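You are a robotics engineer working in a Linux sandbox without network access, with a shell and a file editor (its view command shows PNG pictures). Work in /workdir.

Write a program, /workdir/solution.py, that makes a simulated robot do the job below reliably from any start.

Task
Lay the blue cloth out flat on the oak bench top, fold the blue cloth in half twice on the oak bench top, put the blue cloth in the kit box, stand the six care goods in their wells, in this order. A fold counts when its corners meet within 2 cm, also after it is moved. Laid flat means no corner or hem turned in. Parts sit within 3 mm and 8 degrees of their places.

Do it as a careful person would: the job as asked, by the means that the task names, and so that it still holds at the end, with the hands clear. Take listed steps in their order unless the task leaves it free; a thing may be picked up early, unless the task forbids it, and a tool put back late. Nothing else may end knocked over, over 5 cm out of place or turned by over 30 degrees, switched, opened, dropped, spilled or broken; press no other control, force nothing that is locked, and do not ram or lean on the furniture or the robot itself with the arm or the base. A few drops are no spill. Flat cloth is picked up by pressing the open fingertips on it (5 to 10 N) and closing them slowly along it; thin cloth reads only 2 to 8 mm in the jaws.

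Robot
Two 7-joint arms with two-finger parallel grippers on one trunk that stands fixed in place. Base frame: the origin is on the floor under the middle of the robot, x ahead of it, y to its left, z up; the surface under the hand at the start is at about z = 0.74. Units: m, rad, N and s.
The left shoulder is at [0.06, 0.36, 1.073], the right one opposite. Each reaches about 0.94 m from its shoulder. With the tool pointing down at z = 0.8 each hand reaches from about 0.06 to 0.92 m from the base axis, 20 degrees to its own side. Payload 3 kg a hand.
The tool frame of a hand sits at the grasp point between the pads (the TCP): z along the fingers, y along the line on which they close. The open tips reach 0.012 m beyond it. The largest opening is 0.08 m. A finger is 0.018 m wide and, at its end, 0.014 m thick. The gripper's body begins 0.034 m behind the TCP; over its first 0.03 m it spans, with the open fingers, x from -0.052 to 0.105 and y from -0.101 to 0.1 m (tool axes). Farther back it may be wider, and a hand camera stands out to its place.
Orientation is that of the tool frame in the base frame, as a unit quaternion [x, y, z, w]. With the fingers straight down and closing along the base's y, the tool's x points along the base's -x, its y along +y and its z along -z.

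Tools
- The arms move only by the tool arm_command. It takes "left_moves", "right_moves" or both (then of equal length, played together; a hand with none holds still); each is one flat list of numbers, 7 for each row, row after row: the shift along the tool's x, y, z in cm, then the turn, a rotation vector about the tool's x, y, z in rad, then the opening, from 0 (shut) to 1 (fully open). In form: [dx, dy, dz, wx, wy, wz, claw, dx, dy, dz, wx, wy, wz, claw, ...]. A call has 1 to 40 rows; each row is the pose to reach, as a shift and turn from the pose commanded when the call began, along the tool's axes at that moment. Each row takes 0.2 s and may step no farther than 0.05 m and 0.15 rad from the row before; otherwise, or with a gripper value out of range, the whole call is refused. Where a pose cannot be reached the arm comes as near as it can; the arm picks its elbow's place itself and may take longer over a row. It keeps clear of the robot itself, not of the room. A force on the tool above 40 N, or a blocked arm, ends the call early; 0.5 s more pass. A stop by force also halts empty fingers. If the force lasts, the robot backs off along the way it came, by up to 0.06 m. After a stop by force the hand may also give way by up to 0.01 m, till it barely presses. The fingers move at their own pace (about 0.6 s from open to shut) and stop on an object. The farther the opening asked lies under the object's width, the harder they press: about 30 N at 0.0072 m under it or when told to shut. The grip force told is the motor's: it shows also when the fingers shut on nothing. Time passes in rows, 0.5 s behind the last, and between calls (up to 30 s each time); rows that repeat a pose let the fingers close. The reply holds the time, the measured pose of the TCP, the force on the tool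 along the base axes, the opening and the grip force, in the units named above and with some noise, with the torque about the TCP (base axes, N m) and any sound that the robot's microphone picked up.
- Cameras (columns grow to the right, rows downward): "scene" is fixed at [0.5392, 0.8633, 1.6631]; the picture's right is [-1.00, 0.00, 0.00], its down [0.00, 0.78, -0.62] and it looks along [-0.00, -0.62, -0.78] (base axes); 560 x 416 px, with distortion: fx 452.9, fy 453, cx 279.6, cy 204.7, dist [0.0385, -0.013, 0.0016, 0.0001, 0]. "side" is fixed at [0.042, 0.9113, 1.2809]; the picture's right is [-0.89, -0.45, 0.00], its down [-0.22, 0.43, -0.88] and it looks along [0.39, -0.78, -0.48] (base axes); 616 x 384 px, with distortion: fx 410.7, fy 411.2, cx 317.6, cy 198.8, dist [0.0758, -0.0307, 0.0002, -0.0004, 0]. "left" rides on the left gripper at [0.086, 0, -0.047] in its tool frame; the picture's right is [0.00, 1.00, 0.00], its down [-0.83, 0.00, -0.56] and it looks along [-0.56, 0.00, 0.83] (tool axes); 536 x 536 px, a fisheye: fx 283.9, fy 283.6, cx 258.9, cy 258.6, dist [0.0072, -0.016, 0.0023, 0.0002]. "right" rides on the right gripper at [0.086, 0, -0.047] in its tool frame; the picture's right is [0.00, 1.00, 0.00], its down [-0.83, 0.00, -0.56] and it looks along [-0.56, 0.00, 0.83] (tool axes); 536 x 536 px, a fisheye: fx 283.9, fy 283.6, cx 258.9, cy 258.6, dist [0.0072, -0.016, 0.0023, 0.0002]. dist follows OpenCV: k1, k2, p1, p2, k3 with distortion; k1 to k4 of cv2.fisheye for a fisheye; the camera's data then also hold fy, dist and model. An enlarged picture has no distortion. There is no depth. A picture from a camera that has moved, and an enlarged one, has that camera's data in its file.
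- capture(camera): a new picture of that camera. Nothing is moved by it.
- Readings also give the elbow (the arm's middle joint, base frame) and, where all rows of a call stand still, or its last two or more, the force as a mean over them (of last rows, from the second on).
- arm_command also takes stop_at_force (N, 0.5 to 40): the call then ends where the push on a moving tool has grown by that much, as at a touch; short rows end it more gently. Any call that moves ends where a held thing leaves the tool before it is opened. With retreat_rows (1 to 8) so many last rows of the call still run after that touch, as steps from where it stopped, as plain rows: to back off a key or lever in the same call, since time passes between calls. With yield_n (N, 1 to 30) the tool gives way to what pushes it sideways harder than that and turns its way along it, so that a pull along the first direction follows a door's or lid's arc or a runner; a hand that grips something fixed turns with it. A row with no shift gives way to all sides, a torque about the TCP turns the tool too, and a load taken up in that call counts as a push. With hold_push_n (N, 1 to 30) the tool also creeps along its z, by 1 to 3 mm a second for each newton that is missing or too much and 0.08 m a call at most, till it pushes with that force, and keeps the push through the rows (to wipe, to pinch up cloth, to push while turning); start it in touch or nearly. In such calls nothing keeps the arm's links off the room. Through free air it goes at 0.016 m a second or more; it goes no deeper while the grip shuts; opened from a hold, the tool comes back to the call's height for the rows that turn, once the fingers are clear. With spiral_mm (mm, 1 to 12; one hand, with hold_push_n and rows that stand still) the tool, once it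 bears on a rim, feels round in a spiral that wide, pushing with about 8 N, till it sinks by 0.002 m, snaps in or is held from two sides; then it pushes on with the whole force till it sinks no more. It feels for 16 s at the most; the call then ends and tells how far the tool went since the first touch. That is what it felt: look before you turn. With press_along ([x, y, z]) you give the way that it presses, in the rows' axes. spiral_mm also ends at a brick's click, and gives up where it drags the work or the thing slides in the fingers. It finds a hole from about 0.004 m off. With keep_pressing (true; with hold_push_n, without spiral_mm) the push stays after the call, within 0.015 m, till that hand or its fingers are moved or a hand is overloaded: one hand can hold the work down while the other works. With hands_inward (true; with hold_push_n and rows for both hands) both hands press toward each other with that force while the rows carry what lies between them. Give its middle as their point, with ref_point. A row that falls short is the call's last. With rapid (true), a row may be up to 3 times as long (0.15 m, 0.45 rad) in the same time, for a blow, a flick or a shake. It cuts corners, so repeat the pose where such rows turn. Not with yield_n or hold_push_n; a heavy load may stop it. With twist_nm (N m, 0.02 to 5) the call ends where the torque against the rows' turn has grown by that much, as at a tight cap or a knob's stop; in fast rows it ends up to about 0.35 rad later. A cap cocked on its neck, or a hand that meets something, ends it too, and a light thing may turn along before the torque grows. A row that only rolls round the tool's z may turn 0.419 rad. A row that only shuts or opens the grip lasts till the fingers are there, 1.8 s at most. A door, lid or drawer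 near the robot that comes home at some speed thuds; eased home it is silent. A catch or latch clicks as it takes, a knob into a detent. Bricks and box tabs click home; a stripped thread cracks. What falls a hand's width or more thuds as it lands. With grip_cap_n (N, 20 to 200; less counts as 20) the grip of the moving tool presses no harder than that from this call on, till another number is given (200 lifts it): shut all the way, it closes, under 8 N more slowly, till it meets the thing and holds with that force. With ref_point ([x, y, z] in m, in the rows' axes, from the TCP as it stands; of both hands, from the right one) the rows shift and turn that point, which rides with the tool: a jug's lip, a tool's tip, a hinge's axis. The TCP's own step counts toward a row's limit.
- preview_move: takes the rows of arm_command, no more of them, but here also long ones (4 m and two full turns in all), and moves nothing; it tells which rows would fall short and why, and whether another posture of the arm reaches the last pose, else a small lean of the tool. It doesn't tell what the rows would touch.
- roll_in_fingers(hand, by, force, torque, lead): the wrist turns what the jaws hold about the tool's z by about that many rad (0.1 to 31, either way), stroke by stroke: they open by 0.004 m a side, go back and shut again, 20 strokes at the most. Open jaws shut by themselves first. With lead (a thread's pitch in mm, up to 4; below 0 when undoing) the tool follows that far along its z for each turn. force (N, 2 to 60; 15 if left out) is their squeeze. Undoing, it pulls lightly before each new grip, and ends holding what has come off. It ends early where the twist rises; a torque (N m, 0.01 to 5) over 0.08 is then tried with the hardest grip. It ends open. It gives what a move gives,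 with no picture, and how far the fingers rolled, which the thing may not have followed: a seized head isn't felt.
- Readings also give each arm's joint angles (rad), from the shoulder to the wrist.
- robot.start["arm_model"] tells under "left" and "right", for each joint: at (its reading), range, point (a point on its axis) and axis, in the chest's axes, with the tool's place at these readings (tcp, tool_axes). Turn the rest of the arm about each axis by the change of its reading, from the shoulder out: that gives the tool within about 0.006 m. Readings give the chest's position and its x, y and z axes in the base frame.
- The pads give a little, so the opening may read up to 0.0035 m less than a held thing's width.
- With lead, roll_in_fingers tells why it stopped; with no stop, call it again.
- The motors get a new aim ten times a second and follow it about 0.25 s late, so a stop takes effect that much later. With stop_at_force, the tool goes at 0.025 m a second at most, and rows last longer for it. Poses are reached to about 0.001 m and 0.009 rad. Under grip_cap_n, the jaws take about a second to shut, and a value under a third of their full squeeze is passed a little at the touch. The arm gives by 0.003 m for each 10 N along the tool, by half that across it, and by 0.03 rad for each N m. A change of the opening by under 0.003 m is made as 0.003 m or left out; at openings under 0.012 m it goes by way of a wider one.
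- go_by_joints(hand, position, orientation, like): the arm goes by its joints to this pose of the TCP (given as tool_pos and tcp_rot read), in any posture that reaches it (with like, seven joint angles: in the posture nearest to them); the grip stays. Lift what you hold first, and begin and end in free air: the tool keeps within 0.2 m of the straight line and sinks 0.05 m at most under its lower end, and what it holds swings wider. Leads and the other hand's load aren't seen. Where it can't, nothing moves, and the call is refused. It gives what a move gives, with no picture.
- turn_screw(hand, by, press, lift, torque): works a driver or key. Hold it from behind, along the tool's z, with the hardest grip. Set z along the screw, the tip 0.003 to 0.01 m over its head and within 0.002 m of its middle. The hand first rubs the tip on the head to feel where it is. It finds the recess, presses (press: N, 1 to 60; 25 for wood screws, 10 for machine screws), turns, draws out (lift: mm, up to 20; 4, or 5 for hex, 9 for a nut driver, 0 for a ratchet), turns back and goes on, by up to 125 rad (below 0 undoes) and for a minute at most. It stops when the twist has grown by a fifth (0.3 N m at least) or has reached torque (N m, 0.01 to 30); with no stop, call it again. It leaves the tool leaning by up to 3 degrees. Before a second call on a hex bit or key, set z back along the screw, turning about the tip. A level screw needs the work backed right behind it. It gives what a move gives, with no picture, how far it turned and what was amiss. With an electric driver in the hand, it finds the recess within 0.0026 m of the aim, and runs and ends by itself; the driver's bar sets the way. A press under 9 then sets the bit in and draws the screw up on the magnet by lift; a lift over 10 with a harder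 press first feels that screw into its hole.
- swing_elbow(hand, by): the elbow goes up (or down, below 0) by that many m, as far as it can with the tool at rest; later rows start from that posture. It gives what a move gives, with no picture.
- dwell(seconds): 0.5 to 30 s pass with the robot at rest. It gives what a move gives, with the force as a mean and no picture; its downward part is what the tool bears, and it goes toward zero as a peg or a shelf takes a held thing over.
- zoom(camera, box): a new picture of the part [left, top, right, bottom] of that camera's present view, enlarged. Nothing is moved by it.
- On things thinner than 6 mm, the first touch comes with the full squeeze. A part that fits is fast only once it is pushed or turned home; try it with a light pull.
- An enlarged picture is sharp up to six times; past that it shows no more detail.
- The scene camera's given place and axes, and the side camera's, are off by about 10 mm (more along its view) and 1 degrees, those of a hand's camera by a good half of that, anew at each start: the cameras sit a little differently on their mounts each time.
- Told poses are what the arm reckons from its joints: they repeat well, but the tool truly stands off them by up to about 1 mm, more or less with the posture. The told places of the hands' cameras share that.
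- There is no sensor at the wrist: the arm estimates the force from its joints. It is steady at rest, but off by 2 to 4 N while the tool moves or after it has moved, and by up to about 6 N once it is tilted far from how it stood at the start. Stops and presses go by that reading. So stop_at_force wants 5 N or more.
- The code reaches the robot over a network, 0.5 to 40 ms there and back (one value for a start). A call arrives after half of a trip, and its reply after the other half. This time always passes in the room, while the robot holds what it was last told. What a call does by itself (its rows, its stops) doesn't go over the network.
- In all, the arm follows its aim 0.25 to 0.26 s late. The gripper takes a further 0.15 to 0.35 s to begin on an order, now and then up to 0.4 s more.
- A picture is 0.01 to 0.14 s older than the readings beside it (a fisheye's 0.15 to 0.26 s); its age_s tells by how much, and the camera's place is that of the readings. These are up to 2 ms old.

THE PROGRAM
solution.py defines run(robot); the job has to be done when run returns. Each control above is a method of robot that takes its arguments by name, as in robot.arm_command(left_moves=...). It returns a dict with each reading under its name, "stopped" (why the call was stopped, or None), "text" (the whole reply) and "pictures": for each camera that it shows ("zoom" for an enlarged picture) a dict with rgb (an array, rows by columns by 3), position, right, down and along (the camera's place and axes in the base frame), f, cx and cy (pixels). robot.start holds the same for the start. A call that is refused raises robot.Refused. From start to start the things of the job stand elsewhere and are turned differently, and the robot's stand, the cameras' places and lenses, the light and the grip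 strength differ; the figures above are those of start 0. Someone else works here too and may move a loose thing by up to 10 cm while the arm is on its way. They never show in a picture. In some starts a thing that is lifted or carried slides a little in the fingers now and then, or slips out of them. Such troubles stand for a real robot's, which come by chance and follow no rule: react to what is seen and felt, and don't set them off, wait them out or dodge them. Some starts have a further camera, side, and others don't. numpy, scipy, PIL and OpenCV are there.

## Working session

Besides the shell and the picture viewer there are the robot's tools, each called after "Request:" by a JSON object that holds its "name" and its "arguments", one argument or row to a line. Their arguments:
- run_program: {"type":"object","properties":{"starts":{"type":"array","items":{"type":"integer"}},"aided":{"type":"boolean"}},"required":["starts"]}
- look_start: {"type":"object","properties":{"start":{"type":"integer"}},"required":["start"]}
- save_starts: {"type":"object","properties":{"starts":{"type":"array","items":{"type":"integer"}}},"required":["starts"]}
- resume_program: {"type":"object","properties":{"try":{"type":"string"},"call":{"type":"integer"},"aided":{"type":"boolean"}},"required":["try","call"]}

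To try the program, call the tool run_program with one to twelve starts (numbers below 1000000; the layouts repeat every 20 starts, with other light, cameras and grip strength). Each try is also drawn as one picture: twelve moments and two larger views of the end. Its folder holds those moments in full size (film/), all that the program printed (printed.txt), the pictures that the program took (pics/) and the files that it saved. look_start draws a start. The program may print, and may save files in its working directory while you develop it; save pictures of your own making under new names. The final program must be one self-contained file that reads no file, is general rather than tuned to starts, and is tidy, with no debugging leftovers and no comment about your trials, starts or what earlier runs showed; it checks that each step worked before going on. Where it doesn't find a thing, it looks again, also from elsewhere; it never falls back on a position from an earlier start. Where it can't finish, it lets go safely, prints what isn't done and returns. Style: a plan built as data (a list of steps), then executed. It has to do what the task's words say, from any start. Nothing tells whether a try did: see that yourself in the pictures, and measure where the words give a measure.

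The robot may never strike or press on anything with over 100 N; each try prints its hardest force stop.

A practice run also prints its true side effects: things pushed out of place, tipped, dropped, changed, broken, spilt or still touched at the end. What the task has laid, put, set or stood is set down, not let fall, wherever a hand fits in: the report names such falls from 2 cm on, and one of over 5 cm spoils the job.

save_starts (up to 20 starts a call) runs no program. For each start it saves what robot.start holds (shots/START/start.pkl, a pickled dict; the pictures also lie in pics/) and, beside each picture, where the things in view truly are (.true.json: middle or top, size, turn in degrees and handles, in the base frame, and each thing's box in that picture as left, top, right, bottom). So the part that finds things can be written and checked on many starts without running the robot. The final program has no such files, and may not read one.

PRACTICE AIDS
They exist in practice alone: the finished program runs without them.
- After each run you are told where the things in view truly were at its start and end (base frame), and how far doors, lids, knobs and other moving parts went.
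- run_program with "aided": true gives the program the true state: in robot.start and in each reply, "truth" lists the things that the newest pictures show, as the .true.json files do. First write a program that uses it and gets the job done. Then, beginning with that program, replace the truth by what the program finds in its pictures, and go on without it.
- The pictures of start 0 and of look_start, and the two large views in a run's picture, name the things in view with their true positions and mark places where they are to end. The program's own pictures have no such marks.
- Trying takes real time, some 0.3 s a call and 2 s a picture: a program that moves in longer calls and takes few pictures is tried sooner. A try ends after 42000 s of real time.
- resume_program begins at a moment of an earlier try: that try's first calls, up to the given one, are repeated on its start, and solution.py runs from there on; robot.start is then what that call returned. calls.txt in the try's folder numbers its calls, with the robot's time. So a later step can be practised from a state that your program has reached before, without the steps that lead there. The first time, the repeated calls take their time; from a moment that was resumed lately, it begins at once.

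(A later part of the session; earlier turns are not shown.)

Request:
{"name": "run_program", "arguments": {
  "starts": [2,4,6,7,8,9,12,16],
  "aided": true
}}

```text
start 2: the program ran to its end; ended at 232 s after 197 calls; force stops 1, the hardest at 40 N; side effects: kit tube on the floor; picture: runs/007_start2/film.png
truly, at the start (base frame, m): blue cloth middle [0.53, 0.279, 0.759], its own corners [[0.459, 0.334, 0.76], [0.521, 0.277, 0.74], [0.5, 0.222, 0.742], [0.576, 0.364, 0.741]], 26% lying open; oak bench top top [0.59, -0.09, 0.74], turned -90.0 degrees; kit box top [0.5, -0.268, 0.744], turned -90.0 degrees; teal wash bottle middle [0.283, -0.321, 0.775], turned 44.0 degrees; yellow wax stick middle [0.377, -0.058, 0.768], turned -34.0 degrees; pink polish jar middle [0.299, -0.205, 0.761], turned 108.0 degrees; red dusting brush middle [0.355, -0.404, 0.768], turned 11.0 degrees; green silk reel middle [0.36, -0.578, 0.763], turned 87.0 degrees; purple pearl vial middle [0.33, -0.513, 0.765], turned -81.0 degrees; navy kit box middle [0.5, -0.32, 0.753], turned -90.0 degrees
truly, at the end (base frame, m): blue cloth middle [0.53, 0.279, 0.759], its own corners [[0.459, 0.334, 0.76], [0.521, 0.277, 0.74], [0.5, 0.222, 0.742], [0.576, 0.364, 0.741]], 26% lying open; oak bench top top [0.59, -0.09, 0.74], turned -90.0 degrees; kit box top [0.501, -0.273, 0.744], turned -90.0 degrees; teal wash bottle middle [0.287, -0.264, 0.755], turned -3.0 degrees; yellow wax stick middle [0.192, -0.659, 0.01], turned 172.0 degrees; pink polish jar middle [0.443, -0.393, 0.765], turned 67.0 degrees; red dusting brush middle [0.355, -0.404, 0.768], turned 11.0 degrees; green silk reel middle [0.506, -0.445, 0.767], turned 111.0 degrees; purple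 pearl vial middle [0.442, -0.445, 0.769], turned -98.0 degrees; navy kit box middle [0.501, -0.325, 0.753], turned -90.0 degrees

start 4: the program ran to its end; ended at 304 s after 194 calls; force stops 0; side effects: none; picture: runs/007_start4/film.png
truly, at the start (base frame, m): blue cloth middle [0.604, 0.157, 0.759], its own corners [[0.535, 0.229, 0.755], [0.58, 0.163, 0.741], [0.575, 0.091, 0.745], [0.69, 0.21, 0.741]], 29% lying open; oak bench top top [0.74, -0.09, 0.74], turned -90.0 degrees; kit box top [0.65, -0.268, 0.744], turned -90.0 degrees; teal wash bottle middle [0.471, -0.191, 0.775], turned -63.0 degrees; yellow wax stick middle [0.48, -0.312, 0.768], turned 83.0 degrees; pink polish jar middle [0.446, -0.111, 0.761], turned -118.0 degrees; red dusting brush middle [0.457, -0.486, 0.768], turned 1.0 degrees; green silk reel middle [0.466, -0.379, 0.763], turned -96.0 degrees; purple pearl vial middle [0.526, -0.042, 0.765], turned 79.0 degrees; navy kit box middle [0.65, -0.32, 0.753], turned -90.0 degrees; purple seed bead jar middle [1.025, 0.23, 0.782], turned -81.0 degrees; green seed bead jar middle [1.035, 0.32, 0.782], turned -90.0 degrees
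truly, at the end (base frame, m): blue cloth middle [0.604, 0.157, 0.759], its own corners [[0.535, 0.229, 0.755], [0.58, 0.163, 0.741], [0.575, 0.091, 0.745], [0.69, 0.21, 0.741]], 29% lying open; oak bench top top [0.74, -0.09, 0.74], turned -90.0 degrees; kit box top [0.662, -0.278, 0.744], turned -95.0 degrees; teal wash bottle middle [0.716, -0.402, 0.779], turned -55.0 degrees; yellow wax stick middle [0.658, -0.399, 0.772], turned 38.0 degrees; pink polish jar middle [0.595, -0.393, 0.765], turned 146.0 degrees; red dusting brush middle [0.712, -0.454, 0.772], turned 8.0 degrees; green silk reel middle [0.655, -0.45, 0.767], turned -104.0 degrees; purple pearl vial middle [0.591, -0.445, 0.769], turned 79.0 degrees; navy kit box middle [0.658, -0.33, 0.753], turned -95.0 degrees

start 6: the program ran to its end; ended at 253 s after 199 calls; force stops 0; side effects: none; picture: runs/007_start6/film.png
truly, at the start (base frame, m): blue cloth middle [0.456, 0.239, 0.761], its own corners [[0.374, 0.268, 0.753], [0.447, 0.235, 0.741], [0.422, 0.182, 0.741], [0.501, 0.337, 0.741]], 24% lying open; oak bench top top [0.59, -0.09, 0.74], turned -90.0 degrees; kit box top [0.5, -0.268, 0.744], turned -90.0 degrees; teal wash bottle middle [0.408, -0.503, 0.775], turned -80.0 degrees; yellow wax stick middle [0.364, -0.231, 0.768], turned 68.0 degrees; pink polish jar middle [0.374, -0.119, 0.761], turned 7.0 degrees; red dusting brush middle [0.303, -0.413, 0.768], turned -24.0 degrees; green silk reel middle [0.36, -0.288, 0.763], turned 93.0 degrees; purple pearl vial middle [0.29, -0.493, 0.765], turned -11.0 degrees; navy kit box middle [0.5, -0.32, 0.753], turned -90.0 degrees
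truly, at the end (base frame, m): blue cloth middle [0.456, 0.239, 0.761], its own corners [[0.374, 0.268, 0.753], [0.447, 0.235, 0.741], [0.422, 0.182, 0.741], [0.501, 0.337, 0.741]], 24% lying open; oak bench top top [0.59, -0.09, 0.74], turned -90.0 degrees; kit box top [0.504, -0.271, 0.744], turned -91.0 degrees; teal wash bottle middle [0.566, -0.392, 0.779], turned -131.0 degrees; yellow wax stick middle [0.509, -0.391, 0.772], turned 43.0 degrees; pink polish jar middle [0.445, -0.39, 0.765], turned -25.0 degrees; red dusting brush middle [0.663, -0.459, 0.747], turned 48.0 degrees; green silk reel middle [0.588, -0.451, 0.788], turned 48.0 degrees; purple pearl vial middle [0.443, -0.442, 0.769], turned 53.0 degrees; navy kit box middle [0.503, -0.323, 0.753], turned -91.0 degrees

start 7: the program crashed; ended at 26 s after 17 calls; force stops 0; side effects: none; picture: runs/007_start7/film.png
truly, at the start (base frame, m): blue cloth middle [0.534, 0.314, 0.757], its own corners [[0.43, 0.328, 0.745], [0.517, 0.303, 0.741], [0.589, 0.198, 0.742], [0.58, 0.395, 0.741]], 30% lying open; oak bench top top [0.59, -0.09, 0.74], turned -90.0 degrees; kit box top [0.5, -0.268, 0.744], turned -90.0 degrees; teal wash bottle middle [0.292, -0.108, 0.775], turned 39.0 degrees; yellow wax stick middle [0.282, -0.403, 0.768], turned 43.0 degrees; pink polish jar middle [0.32, -0.32, 0.761], turned 63.0 degrees; red dusting brush middle [0.402, -0.496, 0.768], turned 13.0 degrees; green silk reel middle [0.301, -0.252, 0.763], turned 32.0 degrees; purple pearl vial middle [0.361, -0.07, 0.765], turned -60.0 degrees; navy kit box middle [0.5, -0.32, 0.753], turned -90.0 degrees; purple seed bead jar middle [0.875, 0.23, 0.782], turned -81.0 degrees; green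 seed bead jar middle [0.885, 0.32, 0.782], turned -90.0 degrees; orange seed bead jar middle [0.87, 0.41, 0.782], turned -99.0 degrees
truly, at the end (base frame, m): blue cloth middle [0.534, 0.314, 0.757], its own corners [[0.43, 0.328, 0.745], [0.517, 0.303, 0.741], [0.589, 0.198, 0.742], [0.58, 0.395, 0.741]], 30% lying open; oak bench top top [0.59, -0.09, 0.74], turned -90.0 degrees; kit box top [0.5, -0.268, 0.744], turned -90.0 degrees; teal wash bottle middle [0.292, -0.108, 0.775], turned 39.0 degrees; yellow wax stick middle [0.282, -0.403, 0.768], turned 43.0 degrees; pink polish jar middle [0.32, -0.32, 0.761], turned 63.0 degrees; red dusting brush middle [0.402, -0.496, 0.768], turned 13.0 degrees; green silk reel middle [0.301, -0.252, 0.763], turned 32.0 degrees; purple pearl vial middle [0.361, -0.07, 0.765], turned -60.0 degrees; navy kit box middle [0.5, -0.32, 0.753], turned -90.0 degrees
Traceback (most recent call last):
  File "solution.py", line 785, in run
    if room.goods[g][1]>room.work[1]-.26:
       ~~~~~~~~~~^^^
KeyError: Good(name='purple pearl vial', hue=282, saturation=0.28, band=0.038, width=0.016, height=0.05, crown=0.016)

start 8: the program ran to its end; ended at 216 s after 195 calls; force stops 0; side effects: none; picture: runs/007_start8/film.png
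truly, at the start (base frame, m): blue cloth middle [0.451, 0.435, 0.758], its own corners [[0.351, 0.44, 0.751], [0.434, 0.422, 0.741], [0.473, 0.364, 0.755], [0.446, 0.542, 0.741]], 29% lying open; oak bench top top [0.54, 0.06, 0.74], turned -90.0 degrees; kit box top [0.45, -0.118, 0.744], turned -90.0 degrees; teal wash bottle middle [0.269, 0.069, 0.775], turned 47.0 degrees; yellow wax stick middle [0.306, -0.005, 0.768], turned -146.0 degrees; pink polish jar middle [0.29, -0.191, 0.761], turned 88.0 degrees; red dusting brush middle [0.396, -0.369, 0.768], turned 3.0 degrees; green silk reel middle [0.315, -0.313, 0.763], turned 177.0 degrees; purple pearl vial middle [0.255, -0.276, 0.765], turned 146.0 degrees; navy kit box middle [0.45, -0.17, 0.753], turned -90.0 degrees
truly, at the end (base frame, m): blue cloth middle [0.451, 0.435, 0.758], its own corners [[0.351, 0.44, 0.751], [0.434, 0.422, 0.741], [0.473, 0.364, 0.755], [0.446, 0.542, 0.741]], 29% lying open; oak bench top top [0.54, 0.06, 0.74], turned -90.0 degrees; kit box top [0.449, -0.116, 0.744], turned -90.0 degrees; teal wash bottle middle [0.269, 0.069, 0.775], turned 47.0 degrees; yellow wax stick middle [0.454, -0.236, 0.772], turned 129.0 degrees; pink polish jar middle [0.39, -0.236, 0.765], turned 71.0 degrees; red dusting brush middle [0.512, -0.288, 0.772], turned 12.0 degrees; green silk reel middle [0.454, -0.288, 0.767], turned 176.0 degrees; purple pearl vial middle [0.39, -0.288, 0.769], turned 157.0 degrees; navy kit box middle [0.449, -0.168, 0.753], turned -90.0 degrees

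start 9: the program ran to its end; ended at 259 s after 204 calls; force stops 0; side effects: none; picture: runs/007_start9/film.png
truly, at the start (base frame, m): blue cloth middle [0.584, 0.232, 0.756], its own corners [[0.508, 0.314, 0.753], [0.561, 0.233, 0.741], [0.592, 0.089, 0.741], [0.651, 0.296, 0.741]], 31% lying open; oak bench top top [0.64, -0.09, 0.74], turned -90.0 degrees; kit box top [0.55, -0.268, 0.744], turned -90.0 degrees; teal wash bottle middle [0.352, -0.225, 0.775], turned 7.0 degrees; yellow wax stick middle [0.411, -0.225, 0.768], turned 156.0 degrees; pink polish jar middle [0.434, -0.123, 0.761], turned 100.0 degrees; red dusting brush middle [0.387, -0.48, 0.768], turned -18.0 degrees; green silk reel middle [0.317, -0.292, 0.763], turned 80.0 degrees; purple pearl vial middle [0.385, -0.341, 0.765], turned 173.0 degrees; navy kit box middle [0.55, -0.32, 0.753], turned -90.0 degrees
truly, at the end (base frame, m): blue cloth middle [0.584, 0.232, 0.756], its own corners [[0.508, 0.314, 0.753], [0.561, 0.233, 0.741], [0.592, 0.089, 0.741], [0.651, 0.296, 0.741]], 31% lying open; oak bench top top [0.64, -0.09, 0.74], turned -90.0 degrees; kit box top [0.553, -0.264, 0.744], turned -90.0 degrees; teal wash bottle middle [0.352, -0.225, 0.775], turned 7.0 degrees; yellow wax stick middle [0.559, -0.384, 0.772], turned 132.0 degrees; pink polish jar middle [0.495, -0.384, 0.765], turned 114.0 degrees; red dusting brush middle [0.617, -0.437, 0.772], turned -7.0 degrees; green silk reel middle [0.559, -0.436, 0.767], turned 45.0 degrees; purple pearl vial middle [0.494, -0.436, 0.769], turned 146.0 degrees; navy kit box middle [0.553, -0.316, 0.753], turned -90.0 degrees

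start 12: the program ran to its end; ended at 250 s after 193 calls; force stops 0; side effects: none; picture: runs/007_start12/film.png
truly, at the start (base frame, m): blue cloth middle [0.696, 0.382, 0.759], its own corners [[0.611, 0.443, 0.751], [0.672, 0.391, 0.741], [0.667, 0.324, 0.753], [0.773, 0.479, 0.741]], 32% lying open; oak bench top top [0.79, 0.01, 0.74], turned -90.0 degrees; kit box top [0.7, -0.168, 0.744], turned -90.0 degrees; teal wash bottle middle [0.643, 0.089, 0.775], turned 47.0 degrees; yellow wax stick middle [0.518, -0.219, 0.768], turned 27.0 degrees; pink polish jar middle [0.568, -0.428, 0.761], turned 144.0 degrees; red dusting brush middle [0.514, -0.387, 0.768], turned 4.0 degrees; green silk reel middle [0.552, -0.097, 0.763], turned 155.0 degrees; purple pearl vial middle [0.483, -0.304, 0.765], turned -70.0 degrees; navy kit box middle [0.7, -0.22, 0.753], turned -90.0 degrees
truly, at the end (base frame, m): blue cloth middle [0.696, 0.382, 0.759], its own corners [[0.611, 0.443, 0.751], [0.672, 0.391, 0.741], [0.667, 0.324, 0.753], [0.773, 0.479, 0.741]], 32% lying open; oak bench top top [0.79, 0.01, 0.74], turned -90.0 degrees; kit box top [0.705, -0.171, 0.744], turned -92.0 degrees; teal wash bottle middle [0.575, -0.318, 0.775], turned 14.0 degrees; yellow wax stick middle [0.708, -0.291, 0.772], turned 39.0 degrees; pink polish jar middle [0.643, -0.289, 0.765], turned -157.0 degrees; red dusting brush middle [0.763, -0.346, 0.772], turned 9.0 degrees; green silk reel middle [0.706, -0.343, 0.767], turned 127.0 degrees; purple pearl vial middle [0.641, -0.34, 0.769], turned -42.0 degrees; navy kit box middle [0.703, -0.223, 0.753], turned -92.0 degrees

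start 16: the program ran to its end; ended at 241 s after 201 calls; force stops 0; side effects: none; picture: runs/007_start16/film.png
truly, at the start (base frame, m): blue cloth middle [0.58, 0.122, 0.759], its own corners [[0.49, 0.161, 0.746], [0.555, 0.113, 0.741], [0.558, 0.06, 0.741], [0.643, 0.226, 0.742]], 28% lying open; oak bench top top [0.64, -0.19, 0.74], turned -90.0 degrees; kit box top [0.55, -0.368, 0.744], turned -90.0 degrees; teal wash bottle middle [0.397, -0.269, 0.775], turned -92.0 degrees; yellow wax stick middle [0.33, -0.369, 0.768], turned 71.0 degrees; pink polish jar middle [0.39, -0.493, 0.761], turned 126.0 degrees; red dusting brush middle [0.488, -0.602, 0.768], turned -29.0 degrees; green silk reel middle [0.382, -0.63, 0.763], turned -2.0 degrees; purple pearl vial middle [0.423, -0.76, 0.765], turned -21.0 degrees; navy kit box middle [0.55, -0.42, 0.753], turned -90.0 degrees
truly, at the end (base frame, m): blue cloth middle [0.58, 0.122, 0.759], its own corners [[0.49, 0.161, 0.746], [0.555, 0.113, 0.741], [0.558, 0.06, 0.741], [0.643, 0.226, 0.742]], 28% lying open; oak bench top top [0.64, -0.19, 0.74], turned -90.0 degrees; kit box top [0.548, -0.363, 0.744], turned -90.0 degrees; teal wash bottle middle [0.612, -0.482, 0.779], turned -144.0 degrees; yellow wax stick middle [0.555, -0.483, 0.772], turned 59.0 degrees; pink polish jar middle [0.491, -0.483, 0.765], turned 133.0 degrees; red dusting brush middle [0.613, -0.534, 0.772], turned 40.0 degrees; green silk reel middle [0.555, -0.534, 0.767], turned 18.0 degrees; purple pearl vial middle [0.602, -0.611, 0.748], turned 1.0 degrees; navy kit box middle [0.548, -0.415, 0.753], turned -90.0 degrees
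```

```bash
cd /workdir; for s in 4 2 6; do echo == $s; grep -v '^#' runs/007_start$s/log.txt | sed 's/np.float64//g; s/Pose(.*yaw=(\(.\{5\}\).*lean_x=(\(.\{5\}\).*lean_y=(\(.\{5\}\).*gap[^)]*)/yaw \1 \2 \3/' | cut -c1-200; grep STOP runs/007_start$s/log.txt | grep -v stop_at_force| cut -c1-300; done; tail -3 runs/007_start4/log.txt; grep -o 'real=[0-9]*' runs/007_start4/log.txt | tail -1
```

```text
== 4
edges [ 0.388   1.0919 -0.6933  0.5116] bay [ 0.6529 -0.2701] work [0.573 0.1  ] byst 15 [1.003  0.2117 0.006  0.84  ] [1.053  0.2567 0.006  0.84  ] {'left': array([-0.0051,  0.0046,  0.0026, -0.0159,
pink polish jar [ 0.4395 -0.1097]
green silk reel [ 0.4703 -0.3743]
purple pearl vial [ 0.5255 -0.043 ]
yellow wax stick [ 0.4828 -0.3116]
red dusting brush [ 0.4562 -0.4855]
teal wash bottle [ 0.4703 -0.1914]
aim pink polish jar aslant [1.25 2.25] hue [2.5 9. ] true [2.436  3.3448] yaw 1.268 0.0), 0.0), free 0.01338960651711208
TROUBLE the pink polish jar is not in the fingers
missing [Good(name='purple pearl vial', hue=282, saturation=0.28, band=0.038, width=0.016, height=0.05, crown=0.016)]
aim pink polish jar aslant [0.5 2.5] hue [0.5  9.25] true [1.5582 2.795 ] yaw 1.601 -0.0) 0.0), free 0.0177337607410238
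well pink polish jar [-1.0797 -1.7995] [40.3141] yaw 0.031 0.0), 0.0), free 0.007000000000000006
left_tool_pos: [0.42, 0.4003, 1.0501]
left_tcp_rot: [-0.002, 1.0, -0.002, 0.001]
left_force: [0.4, 2.3, -2.3]
left_mean force: [-0.28, 2.11, -1.82]
left_ft_torque: [-0.31, 0.06, 0.08]
left_opening: 0.0799
left_gripper_force: 0.1
left_joint angles: [-0.522, -0.6, 0.391, 2.665, 0.255, 1.056, -0.319]
left_elbow: [-0.0248, 0.2751, 1.377]
right_tool_pos: [0.5888, -0.3916, 0.7844]
right_tcp_
seat pink polish jar short -0.6000000000000449 off [ 0.4033 -1.3106]
missing [Good(name='purple pearl vial', hue=282, saturation=0.28, band=0.038, width=0.016, height=0.05, crown=0.016)]
aim green silk reel aslant [ 2.5  -0.25] hue [-6.5 -1. ] true [2.7327 0.9153] yaw 0.027 0.0), 0.0), free 0.018000000000000016
well green silk reel [-4.0021 -3.8132] [26.8798] yaw -0.05 0.0), -0.0) free 0.007000000000000006
seat green silk reel short -0.09999999999998899 off [0.7433 0.1968]
missing [Good(name='purple pearl vial', hue=282, saturation=0.28, band=0.038, width=0.016, height=0.05, crown=0.016)]
aim purple pearl vial aslant [-2.5   0.75] hue [ 5.75 11.5 ] true [13.087  14.4318] yaw 0.683 0.0), 0.0), free 0.04042334413043074
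TROUBLE the purple pearl vial is not in the fingers
missing [Good(name='purple pearl vial', hue=282, saturation=0.28, band=0.038, width=0.016, height=0.05, crown=0.016)]
aim purple pearl vial aslant [3.25 1.25] hue [-1.  -0.5] true [3.2459 2.7757] yaw 0.675 0.0), 0.0), free 0.03551401926168506
well purple pearl vial [-1.8156 -5.0057] [17.5724] yaw 0.732 0.0), 0.0), free 0.007000000000000006
left_tool_pos: [0.4201, 0.4002, 1.0501]
left_tcp_rot: [-0.002, 1.0, -0.002, 0.001]
left_force: [-0.2, -0.3, -2.9]
left_mean force: [-0.34, -0.3, -2.35]
left_ft_torque: [0.0, -0.13, 0.05]
left_opening: 0.0799
left_gripper_force: 0.0
left_joint angles: [-0.517, -0.6, 0.386, 2.665, 0.251, 1.054, -0.316]
left_elbow: [-0.0252, 0.276, 1.3772]
right_tool_pos: [0.5883, -0.4473, 0.7845]
right_
seat purple pearl vial short -0.500000000000056 off [ 0.5917 -0.5915]
missing []
aim yellow wax stick aslant [1.5  2.25] hue [-3.5 -2. ] true [1.7462 3.6181] yaw 0.799 0.0), 0.0), free 0.029000000000000026
well yellow wax stick [-1.2716 -8.4084] [21.7732] yaw 0.037 0.0), 0.0), free 0.007000000000000006
left_tool_pos: [0.4202, 0.4001, 1.0501]
left_tcp_rot: [-0.002, 1.0, -0.002, 0.001]
left_force: [-1.8, 1.0, -1.9]
left_mean force: [-1.81, 1.17, -1.43]
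left_ft_torque: [-0.16, -0.27, 0.02]
left_opening: 0.0799
left_gripper_force: 0.1
left_joint angles: [-0.515, -0.599, 0.386, 2.665, 0.25, 1.054, -0.316]
left_elbow: [-0.0252, 0.276, 1.3772]
right_tool_pos: [0.6528, -0.3984, 0.7852]
righ
seat yellow wax stick short 0.19999999999997797 off [-0.6472 -1.3972]
missing []
aim red dusting brush aslant [-0.25 -0.25] hue [-1.5  -0.25] true [3.1336 0.3916] yaw -0.23 0.0), -0.0) free 0.049000000000000044
well red dusting brush [ -4.4913 -11.7398] [14.6688] yaw -0.03 0.0), -0.0) free 0.007000000000000006
well red dusting brush [0.205  0.4228] [14.6962] yaw -0.05 0.0), -0.0) free 0.007000000000000006
seat red dusting brush short -0.19999999999997797 off [-0.6236  0.5622]
missing []
aim teal wash bottle aslant [-3.5  -1.25] hue [-0.75  0.25] true [3.3865 2.7872] yaw 0.491 0.0), 0.0), free 0.049000000000000044
well teal wash bottle [ -3.3291 -14.9639] [32.8332] yaw 0.041 0.0), 0.0), free 0.007000000000000006
well teal wash bottle [ 1.4369 -0.1025] [33.1251] yaw 0.618 0.0), 0.0), free 0.007000000000000006
left_tool_pos: [0.4202, 0.4004, 1.05]
left_tcp_rot: [-0.002, 1.0, -0.002, 0.001]
left_force: [-0.3, 1.8, -2.2]
left_mean force: [-0.47, 0.49, -3.28]
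left_ft_torque: [-0.2, -0.02, 0.06]
left_opening: 0.0799
left_gripper_force: 0.0
left_joint angles: [-0.513, -0.599, 0.382, 2.665, 0.248, 1.054, -0.314]
left_elbow: [-0.0252, 0.2771, 1.377]
right_tool_pos: [0.7119, -0.4038, 0.7857]
right_
seat teal wash bottle short 0.6999999999999229 off [-0.2032 -0.107 ]
END pink polish jar [0.595, -0.393, 0.765] 0 [ 0.5884 -0.3903]
END green silk reel [0.655, -0.45, 0.767] 0 [ 0.6509 -0.4454]
END purple pearl vial [0.591, -0.445, 0.769] 0 [ 0.5877 -0.4467]
END yellow wax stick [0.658, -0.399, 0.772] 0 [ 0.6534 -0.397 ]
END red dusting brush [0.712, -0.454, 0.772] 0 [ 0.7098 -0.453 ]
END teal wash bottle [0.716, -0.402, 0.779] 0 [ 0.7121 -0.4037]
#145  n=2 {'hold_push_n': 10, 'spiral_mm': 4, 'press_along': [-0.0019674923869641638, -0.0020314758792231605, 0.9999960010317339]} real=620 clk=231.2 R=[0.6528, -0.3984, 0.7852, 0.044, 0.004, 0.0001] F=[0.0, 2.8, 0.4] o=0.02 g=45.2 STOP stopped in row 2 (right hand): it sank and bears again, or is h
== 2
edges [ 0.2417  0.935  -0.688   0.5078] bay [ 0.5044 -0.2702] work [0.53 0.1 ] byst 16 [0.8517 0.207  0.006  0.84  ] [0.9067 0.257  0.006  0.84  ] {'left': array([-0.0001, -0.0015,  0.0055,  0.0017,  
pink polish jar [ 0.2958 -0.2065]
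green silk reel [ 0.3628 -0.5697]
purple pearl vial [ 0.3324 -0.51  ]
yellow wax stick [ 0.3795 -0.0608]
red dusting brush [ 0.3576 -0.4032]
teal wash bottle [ 0.2867 -0.3215]
aim yellow wax stick aslant [-1.5 -1. ] hue [-6.   -4.25] true [-1.6678 -0.1754] yaw 0.838 0.0), 0.0), free 0.049000000000000044
missing []
aim pink polish jar aslant [-1.5  -0.75] hue [1.5 1.5] true [-1.6821  0.2551] yaw 0.701 -0.15 -0.12 free 0.04176617573036523
well pink polish jar [0.0979 0.6621] [38.79] yaw 0.008 -0.19 -0.00 free 0.005451177088749537
seat pink polish jar short -0.300000000000078 off [0.6425 0.2155]
missing []
aim green silk reel aslant [ 0.25 -0.25] hue [-5.75  5.  ] true [0.6367 0.4877] yaw -0.51 0.0), -0.0) free 0.01731281086502401
well green silk reel [ 1.6104 -1.2953] [25.8482] yaw -0.09 0.0), -0.0) free 0.007000000000000006
left_tool_pos: [0.4203, 0.3993, 1.0493]
left_tcp_rot: [0.002, 1.0, 0.002, 0.0]
left_force: [-1.4, 1.1, 0.2]
left_mean force: [-1.5, 1.22, 0.08]
left_ft_torque: [-0.28, -0.19, 0.03]
left_opening: 0.0799
left_gripper_force: 0.1
left_joint angles: [-0.374, -0.574, 0.255, 2.669, 0.155, 1.037, -0.241]
left_elbow: [-0.03, 0.302, 1.382]
right_tool_pos: [0.5057, -0.4419, 0.7848]
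right_tcp_rot
seat green silk reel short -0.19999999999997797 off [-2.1732  0.2383]
missing []
aim purple pearl vial aslant [-1.5  1. ] hue [4.5 5.5] true [-1.6277  2.3919] yaw -0.41 0.0), -0.0) free 0.018000000000000016
well purple pearl vial [-0.1883 -3.6268] [17.0682] yaw -0.72 0.0), -0.0) free 0.007000000000000006
left_tool_pos: [0.4203, 0.3993, 1.0493]
left_tcp_rot: [0.002, 1.0, 0.002, 0.0]
left_force: [-1.8, -0.3, -0.8]
left_mean force: [-2.43, -0.39, -0.58]
left_ft_torque: [-0.05, -0.14, -0.01]
left_opening: 0.0799
left_gripper_force: 0.0
left_joint angles: [-0.372, -0.574, 0.255, 2.67, 0.155, 1.037, -0.241]
left_elbow: [-0.03, 0.3029, 1.382]
right_tool_pos: [0.4439, -0.4435, 0.7851]
right_t
seat purple pearl vial short 0.09999999999998899 off [0.6818 0.8209]
missing []
aim yellow wax stick aslant [-5.75  2.75] hue [-5.75  2.75] true [-1.0738  1.3435] yaw -0.28 0.0), -0.0) free 0.020757651768024084
aim yellow wax stick aslant [-2.  0.] hue [-6.75  1.75] true [-1.5824  1.1242] yaw -0.29 0.0), -0.0) free 0.025000000000000022
well yellow wax stick [ 1.6003 -1.8298] [20.5655] yaw 0.018 0.0), 0.0), free 0.007000000000000006
left_tool_pos: [0.4204, 0.3995, 1.0492]
left_tcp_rot: [0.002, 1.0, 0.002, 0.0]
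left_force: [-0.3, 1.7, -0.6]
left_mean force: [0.22, 0.95, -0.79]
left_ft_torque: [-0.2, 0.04, -0.16]
left_opening: 0.0799
left_gripper_force: 0.1
left_joint angles: [-0.372, -0.572, 0.253, 2.669, 0.155, 1.037, -0.241]
left_elbow: [-0.03, 0.3029, 1.382]
right_tool_pos: [0.5079, -0.3902, 0.7847]
right_tcp_r
seat yellow wax stick short -0.300000000000078 off [0.0103 1.3311]
missing []
aim red dusting brush aslant [-4.25  0.5 ] hue [-4.5  0.5] true [-1.2643  1.6921] yaw -0.06 -0.09 0.006 free 0.023391768263617517
aim red dusting brush aslant [-4.   1.5] hue [-3.75  1.25] true [-0.9353  1.9505] yaw -0.06 -0.09 0.006 free 0.02363880395381779
aim red dusting brush aslant [-4.5   0.25] hue [-4.25  0.  ] true [-1.0228  1.3872] yaw -0.06 -0.09 0.006 free 0.02363880395381779
aim red dusting brush aslant [-5.25  0.5 ] hue [-5.25  0.25] true [-1.47    1.3767] yaw -0.06 -0.09 0.006 free 0.02363880395381779
TROUBLE the red dusting brush does not seem to stand upright
missing []
aim red dusting brush aslant [-5.   0.5] hue [-4.75  0.  ] true [-1.2555  1.3398] yaw -0.05 -0.09 0.005 free 0.02363880395381779
aim red dusting brush aslant [-5.25  0.25] hue [-5.  0.] true [-1.6124  1.4049] yaw -0.06 -0.09 0.006 free 0.02363880395381779
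aim red dusting brush aslant [-4.75  0.  ] hue [-4.5 -0.5] true [-1.616   1.6298] yaw -0.06 -0.09 0.006 free 0.02363880395381779
aim red dusting brush aslant [-4.75  0.25] hue [-4.5  0. ] true [-1.2339  1.421 ] yaw -0.06 -0.09 0.006 free 0.02363880395381779
TROUBLE the red dusting brush does not seem to stand upright
missing []
aim teal wash bottle aslant [-3.25  0.  ] hue [-5.5  0.5] true [-0.9499  1.2243] yaw 0.044 -0.44 -0.02 free 0.016459257539293067
TROUBLE stopped on the way: stopped in row 6 (right hand): the force on the tool passed its limit at 40 N (the readings are from after the stop); the commanded pose is now the measured one
missing []
aim teal wash bottle aslant [-4.25 -5.  ] hue [  5.  -12.5] true [ 7.174  -2.3291] yaw 0.424 -0.29 -0.13 free 0.033260466854005376
aim teal wash bottle aslant [-5.75 -3.5 ] hue [  6.25 -13.  ] true [ 9.4921 -3.1848] yaw 0.506 -0.27 -0.15 free 0.04147201648180927
aim teal wash bottle aslant [-5.5  -1.75] hue [  4.75 -12.5 ] true [ 8.1648 -2.7378] yaw 0.513 -0.39 -0.22 free 0.04117599490960653
aim teal wash bottle aslant [-5.75 -3.25] hue [  6.25 -12.75] true [10.1836 -2.9872] yaw 0.509 -0.27 -0.15 free 0.04223571459827977
TROUBLE the teal wash bottle does not seem to stand upright
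END pink polish jar [0.443, -0.393, 0.765] 0 [ 0.4436 -0.389 ]
END green silk reel [0.506, -0.445, 0.767] 0 [ 0.5079 -0.4421]
END purple pearl vial [0.442, -0.445, 0.769] 0 [ 0.4432 -0.4443]
END yellow wax stick [0.192, -0.659, 0.01] 90 [ 0.5079 -0.3915]
END red dusting brush [0.355, -0.404, 0.768] 0 [ 0.5633 -0.4408]
END teal wash bottle [0.287, -0.264, 0.755] 90 [ 0.5633 -0.3897]
#71  n=2 {'hold_push_n': 10, 'spiral_mm': 4, 'press_along': [0.0, 0.0, 1.0]} real=247 clk=101.8 R=[0.5057, -0.4419, 0.7848, -0.102, -0.0001, -0.002] F=[-1.6, -0.6, 2.6] o=0.0241 g=28.6 STOP stopped in row 2 (right hand): it sank and bears again, or is held from two sides; the commanded pose is now t
#94  n=2 {'hold_push_n': 10, 'spiral_mm': 4, 'press_along': [-0.0018731196337721278, 0.0006996711545573579, 0.9999980009395585]} real=321 clk=130.5 R=[0.4439, -0.4435, 0.7851, -0.7175, -0.0019, 0.0007] F=[-0.7, 0.8, 1.5] o=0.0155 g=28.7 STOP stopped in row 2 (right hand): it sank and bears again, or
#119  n=2 {'hold_push_n': 10, 'spiral_mm': 4, 'press_along': [8.798794565144704e-05, -0.007998904150131436, 0.9999680043833996]} real=409 clk=162.1 R=[0.5079, -0.3902, 0.7847, 0.02, -0.006, 0.0019] F=[-1.1, 0.1, 1.8] o=0.0194 g=29.0 STOP stopped in row 2 (right hand): it sank and bears again, or is 
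#171  n=6  real=597 clk=211.0 R=[0.2851, -0.3212, 0.7853, 0.0452, -0.4517, -0.0163] F=[-2.6, -0.2, 1.3] o=0.0468 g=0.1 STOP stopped in row 6 (right hand): the force on the tool passed its limit at 40 N (the readings are from after the stop); the commanded pose is now the measured one
== 6
edges [ 0.2388  0.9394 -0.69    0.51  ] bay [ 0.5045 -0.2695] work [0.53 0.1 ] byst 16 [0.8538 0.205  0.006  0.84  ] [0.9038 0.255  0.006  0.84  ] {'left': array([ 0.0011, -0.0009, -0.0068, -0.0131, -
pink polish jar [ 0.3685 -0.1148]
green silk reel [ 0.3692 -0.2878]
purple pearl vial [ 0.2916 -0.4918]
yellow wax stick [ 0.3679 -0.2328]
red dusting brush [ 0.3039 -0.413 ]
teal wash bottle [ 0.4101 -0.5001]
aim pink polish jar aslant [-0.25 -0.75] hue [2. 2.] true [-0.8643  0.4194] yaw 0.757 0.0), 0.0), free 0.03170019501777719
missing []
aim pink polish jar aslant [ 0.   -0.25] hue [4.75 0.  ] true [0.0652 0.3248] yaw 0.106 0.0), 0.0), free 0.015317834077550812
well pink polish jar [ 0.2654 -0.3114] [39.5573] yaw 0.011 0.0), 0.0), free 0.007000000000000006
seat pink polish jar short 0.19999999999997797 off [ 0.3339 -0.2064]
missing []
aim green silk reel aslant [-0.25  0.  ] hue [-6.75 -6.25] true [-0.5364  0.4135] yaw 0.700 0.0), 0.0), free 0.013446889873622648
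TROUBLE the well of the green silk reel is not to be seen
missing []
aim green silk reel aslant [-4.   0.5] hue [ 1.25 -0.25] true [-1.367   0.3625] yaw -0.07 0.0), -0.0) free 0.0030000000000000027
aim green silk reel aslant [-4.25  0.25] hue [0.   0.25] true [-1.4352  1.0297] yaw -0.07 0.0), -0.0) free 0.0030000000000000027
aim green silk reel aslant [-4.   -0.25] hue [ 0.5  -0.25] true [-1.1594  0.1881] yaw -0.08 0.0), -0.0) free 0.0030000000000000027
aim green silk reel aslant [-4.75 -0.25] hue [ 0.   -0.25] true [-1.6424  0.4015] yaw -0.07 0.0), -0.0) free 0.0030000000000000027
TROUBLE the green silk reel does not seem to stand upright
missing []
aim purple pearl vial aslant [ 0.   -0.25] hue [-4.75  2.  ] true [0.047  0.9625] yaw -0.42 -0.18 0.082 free 0.020227465478337283
well purple pearl vial [ 0.1992 -0.3617] [16.451] yaw 0.677 -0.15 -0.12 free 0.005451177088749537
left_tool_pos: [0.4201, 0.3999, 1.0502]
left_tcp_rot: [0.0, 1.0, 0.0, 0.0]
left_force: [-2.1, -0.2, -1.1]
left_mean force: [-0.39, 0.34, -0.98]
left_ft_torque: [0.02, -0.21, 0.12]
left_opening: 0.08
left_gripper_force: 0.1
left_joint angles: [-0.41, -0.579, 0.288, 2.667, 0.182, 1.044, -0.26]
left_elbow: [-0.029, 0.296, 1.381]
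right_tool_pos: [0.4427, -0.4407, 0.785]
right_tcp_rot: [-0
seat purple pearl vial short 0.0 off [-0.0259  0.2173]
missing []
aim yellow wax stick aslant [0.   0.75] hue [-6.   -2.25] true [-0.6739  1.0143] yaw 0.474 0.0), 0.0), free 0.01707094810657124
well yellow wax stick [ 1.2309 -2.2705] [20.9767] yaw 0.021 0.0), 0.0), free 0.007000000000000006
left_tool_pos: [0.4203, 0.3998, 1.0502]
left_tcp_rot: [0.0, 1.0, 0.0, 0.0]
left_force: [-4.0, -0.4, 0.7]
left_mean force: [-3.36, -0.11, 0.09]
left_ft_torque: [-0.01, -0.4, 0.04]
left_opening: 0.08
left_gripper_force: 0.1
left_joint angles: [-0.408, -0.579, 0.286, 2.667, 0.18, 1.042, -0.258]
left_elbow: [-0.029, 0.2958, 1.3808]
right_tool_pos: [0.508, -0.3903, 0.7845]
right_tcp_rot: [
seat yellow wax stick short -0.500000000000056 off [0.3295 0.3856]
missing []
aim red dusting brush aslant [-2.25 -0.5 ] hue [-3.75  0.  ] true [-1.326   0.6258] yaw -0.12 -0.31 0.039 free 0.038593258551975734
TROUBLE the well of the red dusting brush is not to be seen
missing []
aim red dusting brush aslant [-0.25 -3.25] hue [5.   3.75] true [16.8194 -4.0453] yaw -0.06 0.0), -0.0) free 0.029000000000000026
TROUBLE the red dusting brush is not in the fingers
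missing []
aim teal wash bottle aslant [1.25 1.25] hue [-0.25  1.  ] true [0.3346 1.4946] yaw 0.902 0.0), 0.0), free 0.016425310829720825
well teal wash bottle [ 1.6316 -3.5174] [32.3506] yaw 0.028 0.0), 0.0), free 0.007000000000000006
left_tool_pos: [0.4203, 0.4, 1.0501]
left_tcp_rot: [0.0, 1.0, 0.0, 0.0]
left_force: [-2.4, 0.2, -1.1]
left_mean force: [-2.47, -0.16, -0.53]
left_ft_torque: [0.05, -0.31, -0.04]
left_opening: 0.08
left_gripper_force: 0.1
left_joint angles: [-0.405, -0.578, 0.283, 2.667, 0.178, 1.042, -0.257]
left_elbow: [-0.0291, 0.2968, 1.381]
right_tool_pos: [0.5647, -0.3923, 0.7843]
right_tcp_rot: 
seat teal wash bottle short -0.7000000000000339 off [-1.319  -0.2829]
END pink polish jar [0.445, -0.39, 0.765] 0 [ 0.4428 -0.3887]
END green silk reel [0.588, -0.451, 0.788] 9 [ 0.5065 -0.4405]
END purple pearl vial [0.443, -0.442, 0.769] 0 [ 0.4427 -0.4409]
END yellow wax stick [0.509, -0.391, 0.772] 0 [ 0.5077 -0.3907]
END red dusting brush [0.663, -0.459, 0.747] 89 [ 0.5644 -0.4405]
END teal wash bottle [0.566, -0.392, 0.779] 0 [ 0.566 -0.392]
#133  n=2 {'hold_push_n': 10, 'spiral_mm': 4, 'press_along': [0.0, 0.0, 1.0000000000000002]} real=479 clk=174.4 R=[0.508, -0.3903, 0.7845, 0.022, 0.002, -0.004] F=[-0.7, -2.5, 0.4] o=0.0199 g=30.2 STOP stopped in row 2 (right hand): it sank and bears again, or is held from two sides; the commanded p
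#195  n=2 {'hold_push_n': 10, 'spiral_mm': 4, 'press_along': [-3.199177811302535e-05, 0.001999486132064059, 0.999998000513868]} real=775 clk=248.1 R=[0.5647, -0.3923, 0.7843, 0.034, 0.006, 0.0001] F=[-0.8, -1.0, 1.4] o=0.0295 g=29.7 STOP stopped in row 2 (right hand): it sank and bears again, or is 
END yellow wax stick [0.658, -0.399, 0.772] 0 [ 0.6534 -0.397 ]
END red dusting brush [0.712, -0.454, 0.772] 0 [ 0.7098 -0.453 ]
END teal wash bottle [0.716, -0.402, 0.779] 0 [ 0.7121 -0.4037]
real=1050
```

```bash
cd /workdir; cat dev/e5.py; sed -n 1,45p runs/007_start4/log.txt | cut -c1-330
```

```text
def run(robot):
    a=Arms(robot); B=np.array(thing(robot,'oak bench top')['top'][:2]); C=np.array(thing(robot,'blue cloth')['centre'][:2])
    def both(tag):
        TAG[0]=tag; a.look('left'); a.look('right')
    try:
        for k,(yaw,h) in enumerate([(0,.40),(np.pi/2,.30),(np.pi,.40)]):
            a.travel({hd:view_pose([.56,.26*SIDE[hd]],-SIDE[hd]*yaw,h) for hd in HANDS},rest=1); both(f'cal{k}')
        W=B+[-.09,-.323]
        a.travel({'left':view_pose(C,-np.pi,.32),'right':view_pose(W,np.pi,.22)},rest=1); both('near0')
        a.travel({'left':view_pose(C+[0,.12],-np.pi/2,.25,0),'right':view_pose(W+[0,-.03],np.pi/2,.22)},rest=1); both('near1')
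        a.travel({'left':view_pose(C,0,.32),'right':view_pose(W,0,.22)},rest=1); both('near2')
        TAG[0]='zoom'; a.call('zoom',camera='right',box=[100,40,420,360]); a.call('zoom',camera='left',box=[130,50,390,310])
        a.travel({'left':parked('left'),'right':view_pose([max(B[0]-.2,.38),B[1]-.35],0,.33)},rest=1); TAG[0]='goods0'; a.look('right')
        a.travel({'right':view_pose([max(B[0]-.2,.38),B[1]-.05],0,.33)},rest=1); TAG[0]='goods1'; a.look('right')
        a.travel({'right':Pose(.40,-.36,.9)})
        for p in [Pose(.33,-.36,.79),Pose(.30,-.36,.79),Pose(.27,-.36,.79),Pose(.27,-.36,.79,0,-.4),Pose(.85,-.36,.76),Pose(.87,-.36,.76),Pose(.42,.2,1.05),Pose(.42,.12,1.05)]:
            log(p,wrist_span('right',p)); a.call('preview_move',right_moves=a.rows('right',[p]))
    except Trouble as e: log('TROUBLE',e)
#1 snap1 left survey ([[0.535, 0.229, 0.755], [0.58, 0.163, 0.741], [0.575, 0.091, 0.745], [0.69, 0.21, 0.741]], 0.29, 0.792)
#2 snap2 right survey ([[0.535, 0.229, 0.755], [0.58, 0.163, 0.741], [0.575, 0.091, 0.745], [0.69, 0.21, 0.741]], 0.29, 0.792)
#3  n=6  real=6 clk=1.9 L=[0.6076, 0.3008, 1.0898, 0.004, -0.2991, -0.0006] F=[-1.5, 1.1, -2.6] o=0.0799 g=0.1 R=[0.609, -0.2992, 1.09, -0.002, -0.2991, -0.0017] F=[-0.2, -1.0, -1.5] o=0.0799 g=0.0
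#4 snap3 left survey ([[0.535, 0.229, 0.755], [0.58, 0.163, 0.741], [0.575, 0.091, 0.745], [0.69, 0.21, 0.741]], 0.29, 0.792)
#5 snap4 right survey ([[0.535, 0.229, 0.755], [0.58, 0.163, 0.741], [0.575, 0.091, 0.745], [0.69, 0.21, 0.741]], 0.29, 0.792)
#6  n=16  real=13 clk=5.7 L=[0.6204, 0.171, 0.9593, -1.5794, -0.0001, 0.3024] F=[-0.9, 0.1, -1.2] o=0.0799 g=0.1 R=[0.6195, -0.1719, 0.96, 1.5737, -0.0038, -0.2968] F=[-1.0, 0.1, -0.2] o=0.0799 g=0.1
#7 snap5 left survey ([[0.535, 0.229, 0.755], [0.58, 0.163, 0.741], [0.575, 0.091, 0.745], [0.69, 0.21, 0.741]], 0.29, 0.792)
#8 snap6 right survey ([[0.535, 0.229, 0.755], [0.58, 0.163, 0.741], [0.575, 0.091, 0.745], [0.69, 0.21, 0.741]], 0.29, 0.792)
#9  n=16  real=23 clk=9.5 L=[0.4599, 0.2596, 1.0589, -3.1416, 0.301, -0.006] F=[0.3, 0.0, 0.1] o=0.0799 g=0.1 R=[0.4613, -0.2596, 1.0592, 3.1436, 0.303, 0.0003] F=[-0.5, 0.4, -1.0] o=0.0799 g=0.1
#10 snap7 left survey ([[0.535, 0.229, 0.755], [0.58, 0.163, 0.741], [0.575, 0.091, 0.745], [0.69, 0.21, 0.741]], 0.29, 0.792)
#11 snap8 right survey ([[0.535, 0.229, 0.755], [0.58, 0.163, 0.741], [0.575, 0.091, 0.745], [0.69, 0.21, 0.741]], 0.29, 0.792)
#12  n=28  real=39 clk=17.5 L=[0.4205, 0.3997, 1.0506, 0.006, -0.0, 0.004] F=[0.4, 0.0, -0.6] o=0.0799 g=0.0 R=[0.674, -0.4178, 0.9103, 3.1396, 0.006, 0.004] F=[-2.1, -0.8, 1.0] o=0.0799 g=0.1
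#13 snap9 right survey ([[0.535, 0.229, 0.755], [0.58, 0.163, 0.741], [0.575, 0.091, 0.745], [0.69, 0.21, 0.741]], 0.29, 0.792)
#14  n=16  real=47 clk=21.5 L=[0.4194, 0.4, 1.0499, -0.004, 0.0, 0.004] F=[0.1, 1.4, 0.3] o=0.0799 g=0.0 R=[0.6527, -0.4338, 0.9102, 1.5708, -0.0085, -0.0028] F=[-1.1, -0.7, 1.5] o=0.0799 g=0.0
#15 snap10 right survey ([[0.535, 0.229, 0.755], [0.58, 0.163, 0.741], [0.575, 0.091, 0.745], [0.69, 0.21, 0.741]], 0.29, 0.792)
#16  n=16  real=54 clk=25.6 L=[0.4198, 0.4003, 1.0501, 0.004, 0.002, -0.004] F=[-0.4, 2.0, -0.1] o=0.0799 g=0.1 R=[0.6343, -0.4142, 0.91, -0.004, 0.006, 0.002] F=[-0.2, -1.4, -1.5] o=0.0799 g=0.0
#17 snap11 right survey ([[0.535, 0.229, 0.755], [0.58, 0.163, 0.741], [0.575, 0.091, 0.745], [0.69, 0.21, 0.741]], 0.29, 0.792)
edges [ 0.388   1.0919 -0.6933  0.5116] bay [ 0.6529 -0.2701] work [0.573 0.1  ] byst 15 [1.003  0.2117 0.006  0.84  ] [1.053  0.2567 0.006  0.84  ] {'left': array([-0.0051,  0.0046,  0.0026, -0.0159, -0.0115,  0.0074]), 'right': array([-0.0033, -0.    ,  0.0088, -0.0082,  0.0115,  0.0046])}
pink polish jar [ 0.4395 -0.1097]
green silk reel [ 0.4703 -0.3743]
purple pearl vial [ 0.5255 -0.043 ]
yellow wax stick [ 0.4828 -0.3116]
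red dusting brush [ 0.4562 -0.4855]
teal wash bottle [ 0.4703 -0.1914]
#18  n=12  real=62 clk=29.2 R=[0.4383, -0.111, 0.8996, 1.2754, -0.0008, -0.0056] F=[-1.8, -0.3, 0.6] o=0.054 g=0.0
#19 snap12 right aside ([[0.535, 0.229, 0.755], [0.58, 0.163, 0.741], [0.575, 0.091, 0.745], [0.69, 0.21, 0.741]], 0.29, 0.792)
#20  n=3  real=66 clk=31.2 R=[0.4706, -0.0307, 0.8796, 1.2654, -0.0004, -0.0028] F=[-1.4, -0.6, -1.3] o=0.054 g=0.0
#21 snap13 right aside ([[0.535, 0.229, 0.755], [0.58, 0.163, 0.741], [0.575, 0.091, 0.745], [0.69, 0.21, 0.741]], 0.29, 0.792)
aim pink polish jar aslant [1.25 2.25] hue [2.5 9. ] true [2.436  3.3448] Pose(x=np.float64(0.43948300349243685), y=np.float64(-0.10967451585474149), z=0.781, yaw=np.float64(1.2685264509313536), lean_x=np.float64(0.0), lean_y=np.float64(0.0), gap=0.054) free 0.01338960651711208
#22  n=3  real=71 clk=33.1 R=[0.4437, -0.1124, 0.8058, 1.267, -0.0008, 0.0044] F=[0.2, 0.0, 1.9] o=0.054 g=0.0
#23  n=4  real=73 clk=34.5 R=[0.4433, -0.1145, 0.7813, 1.267, -0.0019, 0.006] F=[-2.8, 0.4, 1.2] o=0.054 g=0.2
#24  n=1  real=75 clk=35.9 R=[0.4438, -0.1147, 0.7813, 1.2654, -0.0025, -0.0068] F=[-2.0, 0.7, 1.3] o=0.054 g=0.1
#25  n=1  real=78 clk=37.4 R=[0.4437, -0.1147, 0.7812, 1.2726, -0.0024, -0.0068] F=[-1.8, 0.3, 1.1] o=0.0 g=34.1
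TROUBLE the pink polish jar is not in the fingers
#26  n=15  real=84 clk=41.0 R=[0.6676, -0.3658, 1.0328, -0.0041, -0.4007, 0.0028] F=[-0.1, -0.3, -0.4] o=0.0795 g=0.1
#27 snap14 right pink ([[0.535, 0.229, 0.755], [0.58, 0.163, 0.741], [0.575, 0.091, 0.745], [0.69, 0.21, 0.741]], 0.29, 0.792)
#28  n=7  real=88 clk=43.0 R=[0.6483, -0.1655, 1.0335, 0.0041, -0.3967, -0.0048] F=[-2.4, -1.4, -0.1] o=0.0795 g=0.0
#29 snap15 right pink ([[0.535, 0.229, 0.755], [0.58, 0.163, 0.741], [0.575, 0.091, 0.745], [0.69, 0.21, 0.741]], 0.29, 0.792)
#30  n=27  real=98 clk=49.0 R=[0.6268, -0.4648, 1.0335, 3.1396, 0.4026, -0.0024] F=[-2.7, 1.9, 1.0] o=0.0795 g=0.1
#31 snap16 right pink ([[0.535, 0.229, 0.755], [0.58, 0.163, 0.741], [0.575, 0.091, 0.745], [0.69, 0.21, 0.741]], 0.29, 0.792)
#32  n=15  real=106 clk=52.6 R=[0.5377, -0.2544, 1.0337, 1.5722, 0.0017, -0.3942] F=[0.2, 0.5, 0.9] o=0.0795 g=0.0
#33 snap17 right pink ([[0.535, 0.229, 0.755], [0.58, 0.163, 0.741], [0.575, 0.091, 0.745], [0.69, 0.21, 0.741]], 0.29, 0.792)
missing [Good(name='purple pearl vial', hue=282, saturation=0.28, band=0.038, width=0.016, height=0.05, crown=0.016)]
#34  n=8  real=111 clk=54.9 R=[0.524, -0.097, 0.8995, 1.5963, 0.0, -0.0028] F=[-2.0, -0.3, -1.8] o=0.0536 g=0.1
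#35 snap18 right pink ([[0.535, 0.229, 0.755], [0.58, 0.163, 0.741], [0.575, 0.091, 0.745], [0.69, 0.21, 0.741]], 0.29, 0.792)
```

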